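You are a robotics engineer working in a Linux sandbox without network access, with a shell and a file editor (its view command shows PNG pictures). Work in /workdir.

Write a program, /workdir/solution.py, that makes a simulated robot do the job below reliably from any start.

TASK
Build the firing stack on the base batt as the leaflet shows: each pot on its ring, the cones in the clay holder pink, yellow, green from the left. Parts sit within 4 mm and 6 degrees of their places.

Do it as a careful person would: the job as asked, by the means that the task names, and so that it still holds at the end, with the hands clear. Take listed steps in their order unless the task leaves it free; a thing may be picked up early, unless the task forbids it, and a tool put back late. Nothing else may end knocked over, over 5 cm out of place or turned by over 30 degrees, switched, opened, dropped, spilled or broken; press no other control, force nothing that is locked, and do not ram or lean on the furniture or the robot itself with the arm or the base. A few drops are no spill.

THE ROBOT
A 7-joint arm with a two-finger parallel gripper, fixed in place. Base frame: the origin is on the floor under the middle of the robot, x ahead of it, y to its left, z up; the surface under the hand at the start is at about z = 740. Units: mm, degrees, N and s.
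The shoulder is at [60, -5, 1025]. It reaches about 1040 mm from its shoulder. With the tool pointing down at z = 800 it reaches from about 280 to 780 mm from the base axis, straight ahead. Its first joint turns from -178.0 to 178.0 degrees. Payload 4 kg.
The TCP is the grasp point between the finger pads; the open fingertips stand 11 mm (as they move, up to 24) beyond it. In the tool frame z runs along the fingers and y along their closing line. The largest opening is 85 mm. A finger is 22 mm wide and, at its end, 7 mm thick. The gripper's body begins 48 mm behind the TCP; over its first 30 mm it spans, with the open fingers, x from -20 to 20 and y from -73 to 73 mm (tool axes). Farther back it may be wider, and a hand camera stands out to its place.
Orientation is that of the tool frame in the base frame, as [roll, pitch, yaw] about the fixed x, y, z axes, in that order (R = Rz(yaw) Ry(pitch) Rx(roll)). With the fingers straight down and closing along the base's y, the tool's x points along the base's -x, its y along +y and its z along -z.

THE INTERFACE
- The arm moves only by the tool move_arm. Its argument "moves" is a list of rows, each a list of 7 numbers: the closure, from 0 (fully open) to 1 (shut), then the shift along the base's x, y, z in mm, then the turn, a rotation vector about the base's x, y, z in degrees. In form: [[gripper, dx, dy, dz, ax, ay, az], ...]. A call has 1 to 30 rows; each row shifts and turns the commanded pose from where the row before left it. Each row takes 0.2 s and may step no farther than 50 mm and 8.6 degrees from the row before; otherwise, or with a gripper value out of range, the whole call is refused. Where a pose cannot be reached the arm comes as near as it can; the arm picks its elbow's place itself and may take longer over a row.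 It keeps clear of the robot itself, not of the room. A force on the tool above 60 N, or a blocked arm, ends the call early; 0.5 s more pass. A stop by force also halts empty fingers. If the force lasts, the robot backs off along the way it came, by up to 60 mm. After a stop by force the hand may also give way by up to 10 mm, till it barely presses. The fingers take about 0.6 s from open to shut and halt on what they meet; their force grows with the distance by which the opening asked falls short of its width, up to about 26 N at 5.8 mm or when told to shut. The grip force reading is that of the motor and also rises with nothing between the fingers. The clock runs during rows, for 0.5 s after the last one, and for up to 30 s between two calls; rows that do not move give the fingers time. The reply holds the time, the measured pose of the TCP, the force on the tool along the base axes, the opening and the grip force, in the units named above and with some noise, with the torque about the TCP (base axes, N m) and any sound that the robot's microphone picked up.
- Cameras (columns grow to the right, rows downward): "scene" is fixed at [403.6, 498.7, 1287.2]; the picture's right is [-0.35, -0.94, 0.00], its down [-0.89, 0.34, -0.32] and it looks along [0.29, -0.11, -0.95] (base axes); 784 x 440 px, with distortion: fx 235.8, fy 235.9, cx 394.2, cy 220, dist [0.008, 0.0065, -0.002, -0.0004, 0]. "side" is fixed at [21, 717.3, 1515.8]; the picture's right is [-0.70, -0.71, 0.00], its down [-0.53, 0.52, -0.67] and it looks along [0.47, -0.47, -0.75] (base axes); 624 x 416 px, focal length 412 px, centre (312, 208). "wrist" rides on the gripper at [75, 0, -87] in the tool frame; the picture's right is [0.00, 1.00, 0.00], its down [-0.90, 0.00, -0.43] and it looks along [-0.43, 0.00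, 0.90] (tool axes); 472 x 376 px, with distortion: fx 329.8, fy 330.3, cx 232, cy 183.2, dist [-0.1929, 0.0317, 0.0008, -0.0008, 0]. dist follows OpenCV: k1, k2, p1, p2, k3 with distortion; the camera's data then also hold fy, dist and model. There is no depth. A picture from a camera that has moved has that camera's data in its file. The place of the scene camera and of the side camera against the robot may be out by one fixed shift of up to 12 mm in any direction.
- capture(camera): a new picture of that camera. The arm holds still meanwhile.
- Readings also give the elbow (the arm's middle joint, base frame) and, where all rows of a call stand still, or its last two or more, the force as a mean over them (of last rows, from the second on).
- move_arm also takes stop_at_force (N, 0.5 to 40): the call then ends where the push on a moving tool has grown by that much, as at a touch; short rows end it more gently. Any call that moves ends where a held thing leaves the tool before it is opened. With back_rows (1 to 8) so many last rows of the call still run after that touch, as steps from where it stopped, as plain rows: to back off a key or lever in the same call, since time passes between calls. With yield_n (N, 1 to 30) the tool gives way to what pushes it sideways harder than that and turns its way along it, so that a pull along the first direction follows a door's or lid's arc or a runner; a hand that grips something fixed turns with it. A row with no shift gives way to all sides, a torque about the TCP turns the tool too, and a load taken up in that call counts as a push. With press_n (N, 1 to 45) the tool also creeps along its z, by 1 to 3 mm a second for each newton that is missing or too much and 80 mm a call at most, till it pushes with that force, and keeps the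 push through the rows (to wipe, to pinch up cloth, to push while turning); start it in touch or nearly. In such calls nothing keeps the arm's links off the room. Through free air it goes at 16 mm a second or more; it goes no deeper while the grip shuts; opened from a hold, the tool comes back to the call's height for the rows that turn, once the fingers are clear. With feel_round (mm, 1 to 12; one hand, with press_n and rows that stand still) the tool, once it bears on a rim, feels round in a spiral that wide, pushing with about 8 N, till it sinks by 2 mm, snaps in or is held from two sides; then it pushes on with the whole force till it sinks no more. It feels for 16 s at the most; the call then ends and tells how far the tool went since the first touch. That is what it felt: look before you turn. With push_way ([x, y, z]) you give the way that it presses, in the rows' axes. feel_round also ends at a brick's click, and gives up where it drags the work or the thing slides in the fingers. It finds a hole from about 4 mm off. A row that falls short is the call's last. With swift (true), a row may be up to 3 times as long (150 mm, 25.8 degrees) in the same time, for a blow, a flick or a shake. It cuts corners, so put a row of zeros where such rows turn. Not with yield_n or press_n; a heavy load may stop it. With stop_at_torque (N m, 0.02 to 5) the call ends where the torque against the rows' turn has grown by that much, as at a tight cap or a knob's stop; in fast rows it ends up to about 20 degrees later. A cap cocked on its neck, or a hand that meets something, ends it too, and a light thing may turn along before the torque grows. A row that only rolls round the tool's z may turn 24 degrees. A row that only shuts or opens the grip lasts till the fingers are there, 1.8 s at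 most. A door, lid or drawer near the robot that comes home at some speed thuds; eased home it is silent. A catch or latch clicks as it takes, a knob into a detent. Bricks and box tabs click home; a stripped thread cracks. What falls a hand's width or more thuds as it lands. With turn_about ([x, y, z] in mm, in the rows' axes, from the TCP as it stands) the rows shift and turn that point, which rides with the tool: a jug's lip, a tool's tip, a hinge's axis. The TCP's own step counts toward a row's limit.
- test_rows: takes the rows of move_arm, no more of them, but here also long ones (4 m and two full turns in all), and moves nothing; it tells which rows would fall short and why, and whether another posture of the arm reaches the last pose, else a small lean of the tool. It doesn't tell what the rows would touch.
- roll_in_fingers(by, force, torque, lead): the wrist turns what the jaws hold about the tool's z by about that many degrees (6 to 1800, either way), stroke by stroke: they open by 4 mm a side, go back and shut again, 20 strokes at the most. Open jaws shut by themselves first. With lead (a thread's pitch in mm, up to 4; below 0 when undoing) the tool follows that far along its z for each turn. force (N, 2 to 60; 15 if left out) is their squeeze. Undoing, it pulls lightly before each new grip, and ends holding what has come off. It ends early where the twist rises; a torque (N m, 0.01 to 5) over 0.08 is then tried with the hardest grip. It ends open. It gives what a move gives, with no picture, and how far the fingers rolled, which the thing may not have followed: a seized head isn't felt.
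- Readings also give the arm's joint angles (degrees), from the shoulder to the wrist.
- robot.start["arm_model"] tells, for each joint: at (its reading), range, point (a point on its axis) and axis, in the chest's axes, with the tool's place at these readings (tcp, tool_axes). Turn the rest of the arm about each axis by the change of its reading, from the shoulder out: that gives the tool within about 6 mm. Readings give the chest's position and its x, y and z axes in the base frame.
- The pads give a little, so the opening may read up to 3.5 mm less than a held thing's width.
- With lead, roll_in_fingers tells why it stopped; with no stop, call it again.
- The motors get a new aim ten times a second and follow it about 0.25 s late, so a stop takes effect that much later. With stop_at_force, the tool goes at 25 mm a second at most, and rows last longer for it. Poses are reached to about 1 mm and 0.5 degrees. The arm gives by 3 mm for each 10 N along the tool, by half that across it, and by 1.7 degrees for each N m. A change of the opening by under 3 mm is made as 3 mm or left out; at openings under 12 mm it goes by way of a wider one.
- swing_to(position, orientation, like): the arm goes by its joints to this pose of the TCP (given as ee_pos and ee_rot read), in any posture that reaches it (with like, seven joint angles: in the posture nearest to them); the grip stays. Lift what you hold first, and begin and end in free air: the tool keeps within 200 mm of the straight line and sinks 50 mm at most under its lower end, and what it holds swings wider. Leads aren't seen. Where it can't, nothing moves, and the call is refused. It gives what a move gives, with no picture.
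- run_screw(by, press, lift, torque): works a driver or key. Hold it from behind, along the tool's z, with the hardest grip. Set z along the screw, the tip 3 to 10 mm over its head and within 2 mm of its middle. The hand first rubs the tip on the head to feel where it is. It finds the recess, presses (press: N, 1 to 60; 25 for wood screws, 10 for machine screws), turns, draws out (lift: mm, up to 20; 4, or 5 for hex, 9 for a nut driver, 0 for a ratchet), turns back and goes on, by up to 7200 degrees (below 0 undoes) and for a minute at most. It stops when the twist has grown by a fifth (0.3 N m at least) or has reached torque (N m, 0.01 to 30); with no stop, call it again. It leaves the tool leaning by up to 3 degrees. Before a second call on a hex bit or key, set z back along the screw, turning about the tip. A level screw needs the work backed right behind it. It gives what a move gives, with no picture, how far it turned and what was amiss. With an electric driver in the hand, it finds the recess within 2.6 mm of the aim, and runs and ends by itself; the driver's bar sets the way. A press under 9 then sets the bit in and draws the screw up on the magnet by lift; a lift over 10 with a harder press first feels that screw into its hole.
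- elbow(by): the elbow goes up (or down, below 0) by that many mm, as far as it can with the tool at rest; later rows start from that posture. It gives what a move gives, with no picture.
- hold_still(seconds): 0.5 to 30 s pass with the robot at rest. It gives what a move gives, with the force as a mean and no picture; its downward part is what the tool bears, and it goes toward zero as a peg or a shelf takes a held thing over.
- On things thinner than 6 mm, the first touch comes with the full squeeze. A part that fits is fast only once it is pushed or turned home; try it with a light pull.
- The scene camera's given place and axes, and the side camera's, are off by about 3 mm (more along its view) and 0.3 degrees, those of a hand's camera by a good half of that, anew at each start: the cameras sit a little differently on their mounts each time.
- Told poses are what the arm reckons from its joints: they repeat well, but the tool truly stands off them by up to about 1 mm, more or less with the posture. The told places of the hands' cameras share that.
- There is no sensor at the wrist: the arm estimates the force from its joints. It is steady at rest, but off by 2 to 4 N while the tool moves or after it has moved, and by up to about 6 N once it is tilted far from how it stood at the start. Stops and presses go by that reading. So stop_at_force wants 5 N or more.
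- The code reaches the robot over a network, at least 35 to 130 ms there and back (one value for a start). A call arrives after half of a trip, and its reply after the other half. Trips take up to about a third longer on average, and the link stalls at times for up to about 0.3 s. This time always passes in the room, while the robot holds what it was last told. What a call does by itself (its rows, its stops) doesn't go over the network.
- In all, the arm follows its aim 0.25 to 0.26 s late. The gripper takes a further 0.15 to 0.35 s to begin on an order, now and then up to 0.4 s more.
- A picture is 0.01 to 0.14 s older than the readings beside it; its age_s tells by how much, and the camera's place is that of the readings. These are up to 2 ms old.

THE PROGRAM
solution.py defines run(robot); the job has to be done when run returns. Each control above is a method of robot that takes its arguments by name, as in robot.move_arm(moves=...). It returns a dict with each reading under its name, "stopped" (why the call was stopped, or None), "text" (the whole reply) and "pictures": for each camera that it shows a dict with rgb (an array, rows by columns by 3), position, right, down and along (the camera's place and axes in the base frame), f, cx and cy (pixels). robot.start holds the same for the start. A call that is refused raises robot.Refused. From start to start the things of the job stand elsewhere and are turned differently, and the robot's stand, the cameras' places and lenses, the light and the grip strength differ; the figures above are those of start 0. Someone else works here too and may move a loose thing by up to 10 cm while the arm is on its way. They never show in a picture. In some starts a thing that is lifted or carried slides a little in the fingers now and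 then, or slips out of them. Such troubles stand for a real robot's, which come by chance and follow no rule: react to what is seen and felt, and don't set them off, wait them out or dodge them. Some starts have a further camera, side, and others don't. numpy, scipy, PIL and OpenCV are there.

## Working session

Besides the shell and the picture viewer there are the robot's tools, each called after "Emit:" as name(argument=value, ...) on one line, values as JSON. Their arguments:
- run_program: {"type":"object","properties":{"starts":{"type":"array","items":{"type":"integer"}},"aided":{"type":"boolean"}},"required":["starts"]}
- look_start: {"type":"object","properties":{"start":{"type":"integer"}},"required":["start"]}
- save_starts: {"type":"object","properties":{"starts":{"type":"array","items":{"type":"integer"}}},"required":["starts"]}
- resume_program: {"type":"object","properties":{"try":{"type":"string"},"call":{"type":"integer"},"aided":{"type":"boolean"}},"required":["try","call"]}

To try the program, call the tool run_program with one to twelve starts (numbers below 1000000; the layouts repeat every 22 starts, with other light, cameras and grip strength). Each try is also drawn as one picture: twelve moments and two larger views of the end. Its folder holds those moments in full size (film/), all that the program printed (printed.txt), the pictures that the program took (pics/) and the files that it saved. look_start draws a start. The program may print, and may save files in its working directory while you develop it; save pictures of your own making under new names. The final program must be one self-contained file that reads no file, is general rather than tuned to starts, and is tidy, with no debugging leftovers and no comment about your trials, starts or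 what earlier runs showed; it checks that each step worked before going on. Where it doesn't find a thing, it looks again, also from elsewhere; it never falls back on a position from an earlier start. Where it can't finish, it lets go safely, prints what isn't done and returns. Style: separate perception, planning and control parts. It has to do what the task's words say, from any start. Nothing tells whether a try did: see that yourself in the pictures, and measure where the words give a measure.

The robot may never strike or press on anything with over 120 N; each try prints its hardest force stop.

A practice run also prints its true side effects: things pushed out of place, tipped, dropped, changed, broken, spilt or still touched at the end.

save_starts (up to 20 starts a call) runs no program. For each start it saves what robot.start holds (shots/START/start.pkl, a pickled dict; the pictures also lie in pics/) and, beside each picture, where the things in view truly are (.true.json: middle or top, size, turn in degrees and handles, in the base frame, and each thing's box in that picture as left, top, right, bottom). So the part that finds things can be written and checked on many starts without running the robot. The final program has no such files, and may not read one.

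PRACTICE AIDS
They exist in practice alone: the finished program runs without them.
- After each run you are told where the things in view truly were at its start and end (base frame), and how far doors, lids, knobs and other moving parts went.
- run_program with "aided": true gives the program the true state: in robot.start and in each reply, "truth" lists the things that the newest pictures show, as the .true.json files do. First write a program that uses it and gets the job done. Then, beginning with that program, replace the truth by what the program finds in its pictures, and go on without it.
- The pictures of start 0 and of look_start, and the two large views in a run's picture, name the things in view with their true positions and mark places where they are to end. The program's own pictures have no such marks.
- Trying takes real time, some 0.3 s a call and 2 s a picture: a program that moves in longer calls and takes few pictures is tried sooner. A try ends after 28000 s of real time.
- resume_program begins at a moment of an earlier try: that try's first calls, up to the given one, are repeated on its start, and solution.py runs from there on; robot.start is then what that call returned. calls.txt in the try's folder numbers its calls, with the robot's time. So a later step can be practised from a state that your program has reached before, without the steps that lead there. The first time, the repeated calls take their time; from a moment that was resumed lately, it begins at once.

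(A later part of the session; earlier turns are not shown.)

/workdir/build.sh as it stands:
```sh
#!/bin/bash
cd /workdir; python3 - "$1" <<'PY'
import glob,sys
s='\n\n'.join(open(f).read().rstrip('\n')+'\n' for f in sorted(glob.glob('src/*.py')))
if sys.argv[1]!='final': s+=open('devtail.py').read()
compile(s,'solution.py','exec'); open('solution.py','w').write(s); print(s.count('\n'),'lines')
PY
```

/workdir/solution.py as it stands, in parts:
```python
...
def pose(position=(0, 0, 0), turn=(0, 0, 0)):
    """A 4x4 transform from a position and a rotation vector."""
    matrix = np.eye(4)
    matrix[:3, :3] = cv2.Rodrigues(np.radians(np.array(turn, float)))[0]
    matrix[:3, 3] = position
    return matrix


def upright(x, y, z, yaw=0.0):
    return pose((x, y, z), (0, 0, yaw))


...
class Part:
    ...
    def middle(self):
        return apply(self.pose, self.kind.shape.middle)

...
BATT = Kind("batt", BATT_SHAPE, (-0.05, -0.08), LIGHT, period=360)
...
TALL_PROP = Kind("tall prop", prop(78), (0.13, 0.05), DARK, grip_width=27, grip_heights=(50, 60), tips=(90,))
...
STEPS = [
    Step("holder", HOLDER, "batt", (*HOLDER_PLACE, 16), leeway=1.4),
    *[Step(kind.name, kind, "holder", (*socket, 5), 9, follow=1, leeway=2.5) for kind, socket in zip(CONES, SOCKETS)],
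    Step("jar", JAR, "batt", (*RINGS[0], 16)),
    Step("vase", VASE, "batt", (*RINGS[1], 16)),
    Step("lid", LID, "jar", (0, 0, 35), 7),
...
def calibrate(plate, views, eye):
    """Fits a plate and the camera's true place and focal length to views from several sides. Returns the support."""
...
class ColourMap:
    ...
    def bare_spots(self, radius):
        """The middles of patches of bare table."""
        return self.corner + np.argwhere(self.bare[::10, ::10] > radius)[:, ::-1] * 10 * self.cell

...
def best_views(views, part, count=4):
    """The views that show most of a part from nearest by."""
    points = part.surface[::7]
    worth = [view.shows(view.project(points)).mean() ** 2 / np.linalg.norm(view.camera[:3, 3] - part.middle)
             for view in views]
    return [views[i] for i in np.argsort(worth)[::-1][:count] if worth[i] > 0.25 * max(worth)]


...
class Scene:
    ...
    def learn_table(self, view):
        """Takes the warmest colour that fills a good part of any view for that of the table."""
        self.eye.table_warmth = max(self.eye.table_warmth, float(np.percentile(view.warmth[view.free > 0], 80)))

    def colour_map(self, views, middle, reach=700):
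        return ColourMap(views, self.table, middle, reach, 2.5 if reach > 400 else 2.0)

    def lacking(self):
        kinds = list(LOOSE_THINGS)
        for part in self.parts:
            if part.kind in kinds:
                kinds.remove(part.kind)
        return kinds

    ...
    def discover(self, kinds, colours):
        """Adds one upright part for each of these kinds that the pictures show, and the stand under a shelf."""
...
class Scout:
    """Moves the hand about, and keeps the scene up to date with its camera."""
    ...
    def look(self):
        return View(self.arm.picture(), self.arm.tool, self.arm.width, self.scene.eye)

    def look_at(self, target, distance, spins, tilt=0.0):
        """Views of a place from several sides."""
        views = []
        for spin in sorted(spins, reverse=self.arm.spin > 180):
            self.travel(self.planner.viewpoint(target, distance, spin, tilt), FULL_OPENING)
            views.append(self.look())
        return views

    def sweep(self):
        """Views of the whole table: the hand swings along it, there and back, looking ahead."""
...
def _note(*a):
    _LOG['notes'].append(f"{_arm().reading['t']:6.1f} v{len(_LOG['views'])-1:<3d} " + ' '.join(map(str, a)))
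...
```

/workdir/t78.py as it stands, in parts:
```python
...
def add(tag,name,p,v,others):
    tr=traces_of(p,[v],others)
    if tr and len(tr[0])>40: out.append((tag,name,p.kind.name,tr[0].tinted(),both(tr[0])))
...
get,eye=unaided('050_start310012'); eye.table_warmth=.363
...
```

Emit:
run_program(starts=[310012,2,66000,99004,2200,310011], aided=true)

```text
start 310012: the program ran to its end; ended at 721 s after 444 calls; force stops 0; side effects: none; picture: runs/051_start310012/film.png
truly, at the start (base frame, mm): base batt middle [262.0, -435.0, 752.0], turned -180.0 degrees; tall kiln prop middle [639.0, -322.0, 787.0], turned 39.0 degrees; tall kiln prop middle [651.0, -386.0, 787.0], turned 104.0 degrees; tall kiln prop middle [295.0, -324.0, 787.0], turned -84.0 degrees; short kiln prop middle [224.0, -307.0, 773.0], turned -176.0 degrees; short kiln prop middle [-67.0, -401.0, 773.0], turned 64.0 degrees; short kiln prop middle [175.0, -309.0, 773.0], turned -26.0 degrees; slotted shelf middle [584.0, -573.0, 762.0], turned -178.0 degrees; slotted shelf middle [13.0, -576.0, 762.0], turned 178.0 degrees; cone holder middle [205.0, -644.0, 747.0], turned -145.0 degrees; firing cone middle [239.0, -567.0, 769.0], turned -49.0 degrees; firing cone middle [296.0, -651.0, 769.0], turned 143.0 degrees; firing cone middle [431.0, -676.0, 769.0], turned 71.0 degrees; salt jar middle [448.0, -440.0, 761.0], turned -19.0 degrees; salt jar lid middle [578.0, -441.0, 753.0], turned -25.0 degrees; bud vase middle [-158.0, -412.0, 773.0], turned 129.0 degrees
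truly, at the end (base frame, mm): base batt middle [262.0, -435.0, 752.0], turned -180.0 degrees; tall kiln prop middle [179.0, -379.0, 803.0], turned -6.0 degrees; tall kiln prop middle [344.0, -378.0, 803.0], turned 79.0 degrees; tall kiln prop middle [262.0, -493.0, 803.0], turned -99.0 degrees; short kiln prop middle [261.0, -493.0, 875.0], turned -176.0 degrees; short kiln prop middle [345.0, -379.0, 875.0], turned 129.0 degrees; short kiln prop middle [179.0, -378.0, 875.0], turned -27.0 degrees; slotted shelf middle [262.0, -436.0, 896.0], turned 180.0 degrees; slotted shelf middle [263.0, -435.0, 838.0], turned 180.0 degrees; cone holder middle [262.0, -387.0, 763.0], turned -180.0 degrees; firing cone middle [295.0, -382.0, 790.0], turned -60.0 degrees; firing cone middle [263.0, -387.0, 790.0], turned -179.0 degrees; firing cone middle [232.0, -386.0, 790.0], turned -179.0 degrees; salt jar middle [328.0, -459.0, 777.0], turned -34.0 degrees; salt jar lid middle [328.0, -459.0, 804.0], turned -40.0 degrees; bud vase middle [196.0, -459.0, 789.0], turned 175.0 degrees
[263s] Setback: the tall prop was dropped.
[341s] Setback: the tall prop was dropped.
[565s] Setback: the short prop was dropped.
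[721s] The stack is built.

start 2: the program ran to its end; ended at 721 s after 432 calls; force stops 0; side effects: none; picture: runs/051_start2/film.png
truly, at the start (base frame, mm): base batt middle [555.0, -309.0, 752.0], turned -142.0 degrees; tall kiln prop middle [417.0, -272.0, 787.0], turned -147.0 degrees; tall kiln prop middle [662.0, -204.0, 787.0], turned -44.0 degrees; tall kiln prop middle [753.0, -13.0, 787.0], turned 98.0 degrees; short kiln prop middle [410.0, -416.0, 773.0], turned -77.0 degrees; short kiln prop middle [270.0, -442.0, 773.0], turned -31.0 degrees; short kiln prop middle [491.0, -192.0, 773.0], turned -121.0 degrees; slotted shelf middle [856.0, -134.0, 762.0], turned -139.0 degrees; slotted shelf middle [467.0, -561.0, 762.0], turned -140.0 degrees; cone holder middle [647.0, -496.0, 747.0], turned -40.0 degrees; firing cone middle [755.0, -428.0, 769.0], turned 25.0 degrees; firing cone middle [725.0, -259.0, 769.0], turned 147.0 degrees; firing cone middle [803.0, -363.0, 769.0], turned -121.0 degrees; salt jar middle [624.0, -113.0, 761.0], turned -132.0 degrees; salt jar lid middle [685.0, -58.0, 753.0], turned 65.0 degrees; bud vase middle [285.0, -610.0, 773.0], turned -134.0 degrees
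truly, at the end (base frame, mm): base batt middle [555.0, -309.0, 752.0], turned -142.0 degrees; tall kiln prop middle [591.0, -354.0, 803.0], turned -140.0 degrees; tall kiln prop middle [454.0, -314.0, 803.0], turned -64.0 degrees; tall kiln prop middle [585.0, -213.0, 803.0], turned 72.0 degrees; short kiln prop middle [591.0, -354.0, 875.0], turned -54.0 degrees; short kiln prop middle [585.0, -213.0, 875.0], turned 6.0 degrees; short kiln prop middle [454.0, -314.0, 875.0], turned -143.0 degrees; slotted shelf middle [555.0, -310.0, 896.0], turned -143.0 degrees; slotted shelf middle [555.0, -309.0, 838.0], turned -142.0 degrees; cone holder middle [526.0, -269.0, 763.0], turned -142.0 degrees; firing cone middle [545.0, -249.0, 790.0], turned 99.0 degrees; firing cone middle [526.0, -268.0, 790.0], turned -142.0 degrees; firing cone middle [501.0, -284.0, 790.0], turned -22.0 degrees; salt jar middle [622.0, -287.0, 777.0], turned -154.0 degrees; salt jar lid middle [623.0, -287.0, 804.0], turned 43.0 degrees; bud vase middle [517.0, -368.0, 789.0], turned -96.0 degrees
[259s] Setback: the tall prop was dropped.
[340s] Setback: the tall prop was dropped.
[564s] Setback: the short prop was dropped.
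[721s] The stack is built.

start 66000: the program ran to its end; ended at 843 s after 505 calls; force stops 0; side effects: none; picture: runs/051_start66000/film.png
truly, at the start (base frame, mm): base batt middle [454.0, 137.0, 752.0], turned -179.0 degrees; tall kiln prop middle [385.0, 250.0, 787.0], turned 96.0 degrees; tall kiln prop middle [399.0, 419.0, 787.0], turned 133.0 degrees; tall kiln prop middle [331.0, 327.0, 787.0], turned 175.0 degrees; short kiln prop middle [683.0, 128.0, 773.0], turned -43.0 degrees; short kiln prop middle [369.0, -25.0, 773.0], turned -177.0 degrees; short kiln prop middle [297.0, -84.0, 773.0], turned -41.0 degrees; slotted shelf middle [534.0, 516.0, 762.0], turned -86.0 degrees; slotted shelf middle [565.0, -55.0, 762.0], turned -90.0 degrees; cone holder middle [598.0, 121.0, 747.0], turned -87.0 degrees; firing cone middle [654.0, 77.0, 769.0], turned -97.0 degrees; firing cone middle [565.0, 361.0, 769.0], turned -67.0 degrees; firing cone middle [706.0, 244.0, 769.0], turned 117.0 degrees; salt jar middle [451.0, 286.0, 761.0], turned -160.0 degrees; salt jar lid middle [326.0, 456.0, 753.0], turned -148.0 degrees; bud vase middle [406.0, -101.0, 773.0], turned 12.0 degrees
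truly, at the end (base frame, mm): base batt middle [455.0, 137.0, 752.0], turned -179.0 degrees; tall kiln prop middle [371.0, 193.0, 803.0], turned 93.0 degrees; tall kiln prop middle [536.0, 196.0, 803.0], turned 86.0 degrees; tall kiln prop middle [455.0, 78.0, 803.0], turned 144.0 degrees; short kiln prop middle [537.0, 196.0, 875.0], turned -28.0 degrees; short kiln prop middle [371.0, 194.0, 875.0], turned -147.0 degrees; short kiln prop middle [455.0, 79.0, 875.0], turned -41.0 degrees; slotted shelf middle [455.0, 138.0, 896.0], turned -179.0 degrees; slotted shelf middle [455.0, 137.0, 838.0], turned -179.0 degrees; cone holder middle [454.0, 186.0, 763.0], turned -179.0 degrees; firing cone middle [486.0, 192.0, 790.0], turned -59.0 degrees; firing cone middle [456.0, 191.0, 790.0], turned -59.0 degrees; firing cone middle [424.0, 185.0, 790.0], turned -179.0 degrees; salt jar middle [521.0, 113.0, 777.0], turned 170.0 degrees; salt jar lid middle [521.0, 114.0, 804.0], turned 168.0 degrees; bud vase middle [389.0, 111.0, 789.0], turned 43.0 degrees
[263s] Setback: the tall prop was dropped.
[369s] Setback: the tall prop was dropped.
[449s] Setback: the tall prop slipped out of the fingers.
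[606s] Setback: the bowl has moved.
[692s] Setback: the short prop was dropped.
[843s] The stack is built.

start 99004: the program ran to its end; ended at 725 s after 451 calls; force stops 0; side effects: none; picture: runs/051_start99004/film.png
truly, at the start (base frame, mm): base batt middle [459.0, 276.0, 752.0], turned -45.0 degrees; tall kiln prop middle [526.0, 109.0, 787.0], turned 139.0 degrees; tall kiln prop middle [121.0, 528.0, 787.0], turned -86.0 degrees; tall kiln prop middle [221.0, 312.0, 787.0], turned -62.0 degrees; short kiln prop middle [576.0, -17.0, 773.0], turned 14.0 degrees; short kiln prop middle [526.0, 40.0, 773.0], turned 96.0 degrees; short kiln prop middle [693.0, -82.0, 773.0], turned 111.0 degrees; slotted shelf middle [350.0, 496.0, 762.0], turned -46.0 degrees; slotted shelf middle [732.0, 148.0, 762.0], turned -46.0 degrees; cone holder middle [656.0, 300.0, 747.0], turned -98.0 degrees; firing cone middle [616.0, 378.0, 769.0], turned -171.0 degrees; firing cone middle [524.0, 504.0, 769.0], turned -70.0 degrees; firing cone middle [524.0, 386.0, 769.0], turned -43.0 degrees; salt jar middle [184.0, 390.0, 761.0], turned -119.0 degrees; salt jar lid middle [100.0, 457.0, 753.0], turned -51.0 degrees; bud vase middle [827.0, -41.0, 773.0], turned -95.0 degrees
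truly, at the end (base frame, mm): base batt middle [459.0, 276.0, 752.0], turned -45.0 degrees; tall kiln prop middle [361.0, 295.0, 803.0], turned -61.0 degrees; tall kiln prop middle [499.0, 317.0, 803.0], turned -131.0 degrees; tall kiln prop middle [477.0, 178.0, 803.0], turned -104.0 degrees; short kiln prop middle [478.0, 178.0, 875.0], turned 44.0 degrees; short kiln prop middle [499.0, 318.0, 875.0], turned 126.0 degrees; short kiln prop middle [361.0, 295.0, 875.0], turned 160.0 degrees; slotted shelf middle [460.0, 278.0, 896.0], turned -45.0 degrees; slotted shelf middle [459.0, 277.0, 838.0], turned -45.0 degrees; cone holder middle [426.0, 241.0, 763.0], turned -46.0 degrees; firing cone middle [404.0, 258.0, 790.0], turned -165.0 degrees; firing cone middle [424.0, 236.0, 790.0], turned -165.0 degrees; firing cone middle [447.0, 219.0, 790.0], turned -45.0 degrees; salt jar middle [430.0, 340.0, 777.0], turned -149.0 degrees; salt jar lid middle [430.0, 341.0, 804.0], turned -95.0 degrees; bud vase middle [522.0, 247.0, 789.0], turned -65.0 degrees
[253s] Setback: the tall prop was dropped.
[359s] Setback: the tall prop was dropped.
[575s] Setback: the short prop was dropped.
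[725s] The stack is built.

start 2200: the program ran to its end; ended at 755 s after 453 calls; force stops 0; side effects: none; picture: runs/051_start2200/film.png
truly, at the start (base frame, mm): base batt middle [454.0, 137.0, 752.0], turned -179.0 degrees; tall kiln prop middle [385.0, 250.0, 787.0], turned 96.0 degrees; tall kiln prop middle [399.0, 419.0, 787.0], turned 133.0 degrees; tall kiln prop middle [331.0, 327.0, 787.0], turned 175.0 degrees; short kiln prop middle [683.0, 128.0, 773.0], turned -43.0 degrees; short kiln prop middle [369.0, -25.0, 773.0], turned -177.0 degrees; short kiln prop middle [297.0, -84.0, 773.0], turned -41.0 degrees; slotted shelf middle [534.0, 516.0, 762.0], turned -86.0 degrees; slotted shelf middle [565.0, -55.0, 762.0], turned -90.0 degrees; cone holder middle [598.0, 121.0, 747.0], turned -87.0 degrees; firing cone middle [654.0, 77.0, 769.0], turned -97.0 degrees; firing cone middle [565.0, 361.0, 769.0], turned -67.0 degrees; firing cone middle [706.0, 244.0, 769.0], turned 117.0 degrees; salt jar middle [451.0, 286.0, 761.0], turned -160.0 degrees; salt jar lid middle [326.0, 456.0, 753.0], turned -148.0 degrees; bud vase middle [406.0, -101.0, 773.0], turned 12.0 degrees
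truly, at the end (base frame, mm): base batt middle [455.0, 137.0, 752.0], turned -179.0 degrees; tall kiln prop middle [371.0, 192.0, 803.0], turned 93.0 degrees; tall kiln prop middle [536.0, 195.0, 803.0], turned 100.0 degrees; tall kiln prop middle [456.0, 79.0, 803.0], turned 130.0 degrees; short kiln prop middle [537.0, 194.0, 875.0], turned -28.0 degrees; short kiln prop middle [371.0, 192.0, 875.0], turned -147.0 degrees; short kiln prop middle [456.0, 78.0, 875.0], turned -40.0 degrees; slotted shelf middle [455.0, 135.0, 896.0], turned -180.0 degrees; slotted shelf middle [456.0, 136.0, 838.0], turned -179.0 degrees; cone holder middle [454.0, 187.0, 763.0], turned -179.0 degrees; firing cone middle [486.0, 192.0, 790.0], turned -59.0 degrees; firing cone middle [457.0, 192.0, 790.0], turned -59.0 degrees; firing cone middle [424.0, 186.0, 790.0], turned -178.0 degrees; salt jar middle [521.0, 114.0, 777.0], turned 170.0 degrees; salt jar lid middle [521.0, 113.0, 804.0], turned 168.0 degrees; bud vase middle [389.0, 112.0, 789.0], turned 43.0 degrees
[262s] Setback: the tall prop was dropped.
[342s] Setback: the tall prop was dropped.
[556s] Setback: the short prop was dropped.
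[755s] The stack is built.

start 310011: the program ran to its end; ended at 729 s after 448 calls; force stops 0; side effects: none; picture: runs/051_start310011/film.png
truly, at the start (base frame, mm): base batt middle [262.0, -516.0, 752.0], turned -172.0 degrees; tall kiln prop middle [149.0, -390.0, 787.0], turned 153.0 degrees; tall kiln prop middle [547.0, -412.0, 787.0], turned -63.0 degrees; tall kiln prop middle [509.0, -354.0, 787.0], turned -71.0 degrees; short kiln prop middle [32.0, -389.0, 773.0], turned 149.0 degrees; short kiln prop middle [99.0, -442.0, 773.0], turned -62.0 degrees; short kiln prop middle [44.0, -484.0, 773.0], turned -178.0 degrees; slotted shelf middle [526.0, -587.0, 762.0], turned 159.0 degrees; slotted shelf middle [-5.0, -615.0, 762.0], turned 180.0 degrees; cone holder middle [137.0, -715.0, 747.0], turned 21.0 degrees; firing cone middle [262.0, -735.0, 769.0], turned -142.0 degrees; firing cone middle [453.0, -732.0, 769.0], turned 63.0 degrees; firing cone middle [286.0, -668.0, 769.0], turned -167.0 degrees; salt jar middle [617.0, -410.0, 761.0], turned -100.0 degrees; salt jar lid middle [214.0, -376.0, 753.0], turned -14.0 degrees; bud vase middle [-172.0, -421.0, 773.0], turned -86.0 degrees
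truly, at the end (base frame, mm): base batt middle [262.0, -516.0, 752.0], turned -172.0 degrees; tall kiln prop middle [269.0, -573.0, 803.0], turned 160.0 degrees; tall kiln prop middle [172.0, -470.0, 803.0], turned -103.0 degrees; tall kiln prop middle [337.0, -449.0, 803.0], turned 115.0 degrees; short kiln prop middle [269.0, -574.0, 875.0], turned 171.0 degrees; short kiln prop middle [336.0, -449.0, 875.0], turned -37.0 degrees; short kiln prop middle [173.0, -470.0, 875.0], turned -170.0 degrees; slotted shelf middle [262.0, -518.0, 896.0], turned -172.0 degrees; slotted shelf middle [262.0, -517.0, 838.0], turned -173.0 degrees; cone holder middle [254.0, -467.0, 763.0], turned -173.0 degrees; firing cone middle [284.0, -464.0, 790.0], turned -172.0 degrees; firing cone middle [254.0, -467.0, 790.0], turned -173.0 degrees; firing cone middle [226.0, -466.0, 790.0], turned -52.0 degrees; salt jar middle [331.0, -532.0, 777.0], turned -123.0 degrees; salt jar lid middle [331.0, -531.0, 804.0], turned -6.0 degrees; bud vase middle [200.0, -548.0, 789.0], turned -49.0 degrees
[255s] Setback: the tall prop was dropped.
[365s] Setback: the tall prop was dropped.
[583s] Setback: the short prop was dropped.
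[729s] The stack is built.
```

```bash
cd /workdir; python3 ev.py 051; for d in runs/051_*; do echo == $d; grep "verify.*prop s0.[1-9]\|examine\|LOST\|STOPOVER" $d/notes.txt | grep -v "is_gone\|examine.*tilt 0\|verify" | cut -c1-120; grep -A4 "find_again True.*tilt [89]" $d/notes.txt | grep track | cut -c1-90; done
```

```text
051_start2 15 firincone1[-2.4 -0.6  0. ] conehold0[-1.8 -0.2  0. ] firincone0[-1.5  0.2  0. ] yaw 1.0 tilt 0.0
051_start2200 15 slottshel1[0. 2. 0.] shortprop0[0.  1.4 0. ] slottshel0[-1.  1.  0.] yaw 1.0 tilt 0.0
051_start310011 15 slottshel1[0.3 2.  0. ] shortprop1[-1.3 -0.9  0. ] firincone0[1.  1.1 0. ] yaw 1.0 tilt 0.0
051_start310012 15 firincone1[-1.   1.6  0. ] conehold0[0.  1.2 0. ] tallprop0[1. 0. 0.] yaw 1.0 tilt 0.0
051_start66000 15 shortprop1[-0.  -1.5  0. ] tallprop2[1. 1. 0.] tallprop0[ 1.  -0.6  0. ] yaw 0.0 tilt 0.0
051_start99004 15 firincone0[1.5 2.1 0. ] slottshel1[-0.7  2.1  0. ] firincone2[1.8 0.8 0. ] yaw 1.0 tilt 0.0
== runs/051_start2
== runs/051_start2200
 538.8 v143   track locate dish LOST s0.33 d (0.0 0.0 0.0) (-0.0 -0.0 0.0)
 596.4 v153 examine short prop s0.16 (698.1 131.7 753.3) tilt 90 [13s cpu]
 615.6 v155 examine short prop s0.29 (508.7 111.9 856.3) tilt 90 [11s cpu]
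== runs/051_start310011
 285.5 v72  examine tall prop s0.67 (380.5 -432.0 764.5) tilt 77 
 305.0 v77  take tall prop w 26.8 cost 1.5 lean 60 polar (-54 537 798 262) q (-73 48 -16 87 -8 46 96) STOPOVER 
 563.9 v142   track locate dish LOST s0.32 d (0.0 0.0 0.0) (0.0 0.0 0.0)
== runs/051_start310012
 546.3 v141   track locate dish LOST s0.30 d (0.0 0.0 0.0) (-0.0 0.0 -0.0)
== runs/051_start66000
 293.7 v76  examine tall prop s0.74 (518.0 290.6 753.6) tilt 90 
 314.1 v81  take tall prop w 26.7 cost 1.8 lean 52 polar (32 543 796 287) q (1 66 -33 63 -3 74 119) STOPOVER 
 376.5 v95  examine tall prop s0.00 (383.5 188.5 798.1) tilt 13 [7s cpu]
 603.0 v153   track take bowl LOST s0.03 d (0.0 0.0 0.0) (0.0 0.0 0.0)
 675.4 v167   track locate dish LOST s0.33 d (0.0 0.0 0.0) (0.0 0.0 0.0)
 301.4 v78    track inspect lid ok s0.58 d (0.0 -0.0 -0.0) (-0.2 -0.0 -0.0)
 301.4 v78    track inspect vase ok s0.81 d (0.0 -0.1 -0.1) (-0.1 -0.0 -0.0)
== runs/051_start99004
 281.2 v74  examine tall prop s0.61 (578.5 63.8 753.4) tilt 90 
 300.8 v79  take tall prop w 26.8 cost 2.4 lean 75 polar (6 528 797 131) q (2 52 4 75 -15 65 -35) STOPOVER 
 552.3 v143   track locate dish LOST s0.30 d (0.0 0.0 0.0) (0.0 -0.0 -0.0)
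 555.6 v144   track locate dish LOST s0.24 d (0.0 0.0 0.0) (0.0 -0.0 0.0)
 289.5 v76    track inspect lid ok s0.54 d (0.0 -0.0 -0.0) (-0.0 -0.0 -0.0)
 289.5 v76    track inspect vase ok s0.79 d (-0.0 -0.1 0.1) (-0.1 0.1 -0.0)
```

```bash
cd /workdir && cat > resume7.py <<'E'

# ---------------- development only: take up a half-built stack
def _survey(self):
    scene, b = self.scene, _B[0]
    scene.learn_table(self.look())
    views = self.sweep()
    plate = Part(BATT, upright(262, -435, 740, 180))
    close = self.look_at(plate.middle, 240, (85, 180, 275))
    _note('cal', calibrate(plate, close + best_views(views, plate), scene.eye), scene.eye.zoom)
    scene.parts, scene.table, self.middle = [plate], plate.pose[2, 3], plate.middle
    for step in STEPS[:8]:
        p = Part(step.kind, plate.pose @ pose(step.on_batt)); scene.parts.append(p); b.parts[step.name] = p; b.done.add(step.name)
    colours = scene.colour_map(views + close, self.middle)
    wanted = scene.lacking(); wanted.remove(TALL_PROP)
    scene.discover(wanted, colours)
    scene.spots = np.vstack([colours.bare_spots(45)] + [part.middle[:2] for part in scene.parts[9:]])
    b.parts['right tall prop'] = Part(TALL_PROP, upright(651, -386, 768))
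    _note('lacking', [k.name for k in scene.lacking()])
    return plate
Scout.survey = _survey
TRIES_PER_STEP, SETBACKS_IN_ALL = 2, 3
del STEPS[10:]
E
./build.sh && cat resume7.py >> solution.py; awk '$2>354 && $2<368' runs/050_start310012/calls.txt
```

```text
2148 lines
222 354.4 s move_arm
223 354.4 s capture
224 356.4 s move_arm
225 356.5 s capture
226 358.2 s move_arm
227 359.0 s move_arm
228 360.8 s move_arm
229 361.6 s move_arm
230 363.5 s move_arm
231 363.6 s capture
232 366.6 s move_arm
233 366.7 s capture
```

Emit:
resume_program(try="050_start310012", call=231)

```text
start 310012: the program ran to its end; ended at 580 s after 108 calls; force stops 0; side effects: none; picture: runs/052_start310012/film.png
truly, at the start (base frame, mm): base batt middle [262.0, -435.0, 752.0], turned -180.0 degrees; tall kiln prop middle [639.0, -322.0, 787.0], turned 39.0 degrees; tall kiln prop middle [651.0, -386.0, 787.0], turned 104.0 degrees; tall kiln prop middle [295.0, -324.0, 787.0], turned -84.0 degrees; short kiln prop middle [224.0, -307.0, 773.0], turned -176.0 degrees; short kiln prop middle [-67.0, -401.0, 773.0], turned 64.0 degrees; short kiln prop middle [175.0, -309.0, 773.0], turned -26.0 degrees; slotted shelf middle [584.0, -573.0, 762.0], turned -178.0 degrees; slotted shelf middle [13.0, -576.0, 762.0], turned 178.0 degrees; cone holder middle [205.0, -644.0, 747.0], turned -145.0 degrees; firing cone middle [239.0, -567.0, 769.0], turned -49.0 degrees; firing cone middle [296.0, -651.0, 769.0], turned 143.0 degrees; firing cone middle [431.0, -676.0, 769.0], turned 71.0 degrees; salt jar middle [448.0, -440.0, 761.0], turned -19.0 degrees; salt jar lid middle [578.0, -441.0, 753.0], turned -25.0 degrees; bud vase middle [-158.0, -412.0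, 773.0], turned 129.0 degrees
truly, at the end (base frame, mm): base batt middle [262.0, -435.0, 752.0], turned -180.0 degrees; tall kiln prop middle [345.0, -379.0, 803.0], turned 9.0 degrees; tall kiln prop middle [179.0, -379.0, 803.0], turned -52.0 degrees; tall kiln prop middle [262.0, -494.0, 803.0], turned -99.0 degrees; short kiln prop middle [224.0, -307.0, 773.0], turned -176.0 degrees; short kiln prop middle [-67.0, -401.0, 773.0], turned 64.0 degrees; short kiln prop middle [175.0, -309.0, 773.0], turned -26.0 degrees; slotted shelf middle [584.0, -573.0, 762.0], turned -178.0 degrees; slotted shelf middle [13.0, -576.0, 762.0], turned 178.0 degrees; cone holder middle [262.0, -387.0, 763.0], turned -180.0 degrees; firing cone middle [295.0, -382.0, 790.0], turned -60.0 degrees; firing cone middle [262.0, -387.0, 790.0], turned -179.0 degrees; firing cone middle [232.0, -386.0, 790.0], turned -179.0 degrees; salt jar middle [328.0, -459.0, 777.0], turned -34.0 degrees; salt jar lid middle [328.0, -459.0, 804.0], turned -36.0 degrees; bud vase middle [196.0, -460.0, 789.0], turned -180.0 degrees
[580s] The stack is built.
```

```bash
cd /workdir; cut -c1-150 runs/052_start310012/notes.txt | head -60
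```

```text
 407.5 v15  cal 0.490801096902319 0.9959817325287731
 407.5 v15  lacking ['tall prop']
 407.5 v15  verify tall prop s0.00  
 424.9 v18  search tall prop [('(634 -431 753)', 90), ('(708 -457 753)', 90), ('(367 -382 756)', 0)] [11s cpu]
 442.2 v20  examine tall prop s0.47 (678.6 -445.5 754.7) tilt 90 [14s cpu]
 461.9 v22  examine tall prop s0.58 (678.9 -445.5 753.4) tilt 90 
 461.9 v22  verify tall prop s0.58 (634.0 -431.4 753.4) tilt 90 yaw 73 [15s cpu]
 461.9 v22  find_again True tall prop (634.0 -431.4 753.4) tilt 90 [26s cpu]
 461.9 v22  stopover tall prop None 
 461.9 v22  stopover tall prop (np.float64(3.4), '(588 -425 753)') [17s cpu]
 485.1 v23    track approach tall prop ok s0.65 d (-0.2 0.3 0.1) (0.0 0.0 -0.1)
 489.0 v24    track take tall prop ok s0.77 d (-0.2 0.1 0.5) (0.0 0.0 -0.1)
 490.5 v25    track take tall prop ok s0.73 d (0.2 0.2 0.4) (0.1 0.3 0.4)
 492.2 v25  take tall prop w 26.7 cost 3.4 lean 110 polar (-36 761 798 199) q (-45 64 -17 51 10 47 17) STOPOVER 
 495.4 v26    held tall prop s0.85 d (0.0 -0.0 -0.7) (2.0 -1.2 0.1) w 26.7
 500.1 v26    move STOP stopped in row 13: the force on the tool changed left (0.0 -0.3 -13.2) F (-1.4 -0.1 0.6) w 26.7 
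 503.0 v27    track set_aside tall prop ok s0.66 d (0.6 -0.2 0.2) (-0.2 0.1 0.1)
 503.0 v27  set_aside (588 -425 753) tilt 90 
 503.0 v27  stopover tall prop (np.float64(1.2), '(612 -384 740)') 
 510.7 v28    track approach tall prop ok s0.62 d (0.7 0.8 -0.0) (-0.0 0.0 -0.2)
 514.6 v29    track take tall prop ok s0.63 d (-0.2 -0.3 -0.1) (0.0 -0.0 0.2)
 516.1 v30    track take tall prop ok s0.64 d (0.4 -0.4 0.1) (-0.1 0.1 -0.1)
 518.0 v30  take tall prop w 26.7 cost 1.2 lean 60 polar (-34 672 797 93) q (-15 68 17 44 15 74 -103) STOPOVER 
 522.4 v31    held tall prop s0.88 d (0.4 0.2 -0.0) (-0.1 0.2 0.0) w 26.7
 527.1 v31    move STOP stopped in row 13: the force on the tool changed left (0.0 -0.1 -13.2) F (-1.2 1.7 -0.1) w 26.7 
 529.8 v32    track set_aside tall prop ok s0.90 d (0.3 0.1 -0.3) (0.1 0.3 -0.0)
 529.8 v32  set_aside (612 -384 740) tilt 0 
 536.5 v33    track approach tall prop ok s0.74 d (-0.1 0.5 0.0) (-0.0 -0.0 0.4)
 540.4 v34    track take tall prop ok s0.72 d (0.1 0.0 0.0) (0.0 -0.0 0.1)
 542.2 v35    track take tall prop ok s0.68 d (0.1 0.1 -0.0) (0.0 -0.2 0.0)
 543.9 v35  take tall prop w 26.7 cost 0.2 lean 0 polar (-35 673 842 200) q (-42 63 -24 43 22 77 11) 
 548.6 v36    held tall prop s0.76 d (-0.4 0.3 -3.1) (0.0 0.2 0.0) w 26.7
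 548.6 v36    stack ok s0.49 d (0.5 -0.8 0.4) (0.0 0.0 -0.1)
 550.5 v37    held tall prop s0.72 d (0.1 -0.0 -0.1) (0.0 0.0 -0.0) w 26.7
 550.5 v37    stack ok s0.44 d (0.0 0.2 0.1) (-0.0 -0.0 0.0)
 553.9 v37    move STOP stopped in row 13: the force on the tool changed left (0.4 -0.2 -11.5) F (-0.2 -0.1 -0.2) w 26.7 
 553.9 v38    held tall prop s0.76 d (0.1 -0.1 -0.1) (0.0 0.0 -0.0) w 26.7
 553.9 v38    stack ok s0.44 d (-0.0 0.0 0.0) (-0.0 0.0 -0.0)
 553.9 v38  seat True 
 557.0 v39    stack ok s0.54 d (-0.0 -0.2 -0.1) (0.0 0.0 -0.0)
 557.0 v39    track build tall prop ok s0.76 d (0.0 -0.5 0.5) (0.1 -0.1 -0.0)
 557.0 v39  build right tall prop (-0.5 0.5 0.4)(0.0 0.1 -0.0) [23s cpu]
 560.3 v40    track approach tall prop ok s0.78 d (0.2 0.1 0.1) (-0.0 0.0 -0.0)
 564.3 v41    track take tall prop ok s0.77 d (0.2 -0.3 0.1) (-0.0 -0.0 -0.0)
 566.1 v42    track take tall prop ok s0.72 d (0.0 -0.1 0.0) (-0.4 0.0 -0.0)
 567.8 v42  take tall prop w 26.7 cost 0.0 lean 0 polar (-54 400 842 174) q (-67 30 -17 111 13 41 -19) 
 571.4 v43    held tall prop s0.73 d (-0.0 0.0 -0.0) (0.1 0.1 -0.0) w 26.7
 571.4 v43    stack ok s0.59 d (0.3 0.7 -0.1) (-0.0 -0.0 0.2)
 573.2 v44    held tall prop s0.64 d (-0.0 0.0 -0.1) (-0.0 -0.0 0.0) w 26.7
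 573.2 v44    stack ok s0.56 d (-0.0 0.3 -0.1) (-0.0 0.0 0.0)
 576.6 v44    move STOP stopped in row 13: the force on the tool changed left (0.0 0.5 -12.0) F (-0.3 0.2 3.1) w 26.7 
 576.6 v45    held tall prop s0.67 d (0.0 -0.1 0.2) (0.0 -0.0 -0.0) w 26.7
 576.6 v45    stack ok s0.52 d (0.0 -0.1 0.0) (0.0 -0.0 0.2)
 576.6 v45  seat True 
 579.6 v46    stack ok s0.61 d (-0.1 -0.1 -0.0) (-0.0 0.0 -0.2)
 579.6 v46    track build tall prop ok s0.66 d (0.1 -0.3 0.5) (0.0 0.1 -0.0)
 579.6 v46  build back tall prop (0.4 -0.7 0.7)(-0.1 0.0 0.0) 
 579.6 v46  ## The stack is built.
```

```bash
cd /workdir && rm -rf src_v9 && cp -r src src_v9 && ./build.sh final && diff solution_049.py solution.py; awk 'length > 120' solution.py | wc -l; tail -12 solution.py
```

```text
2055 lines
601c601,604
<         self.weights = np.clip((peaks[best] - 3) / 12, 0, 1)
---
>         faint, span = 3, 12
>         if self.part.fallen and self.part.kind.brightness == DARK:  # its sides merge with its own shadow
>             faint, span = 2.5, np.interp(grey.mean(1), (75, 130), (2.5, 12))
>         self.weights = np.clip((peaks[best] - faint) / span, 0, 1)
0
                self.inspect()


def run(robot):
    builder = Builder(robot)
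    try:
        builder.run()
    except (Setback, robot.Refused) as reason:
        print(f"Giving up: {reason}.")
        builder.handler.put_back()
    missing = ", ".join(step.name for step in builder.open_steps)
    print(f"Not done: {missing}." if missing else "The stack is built.")
```

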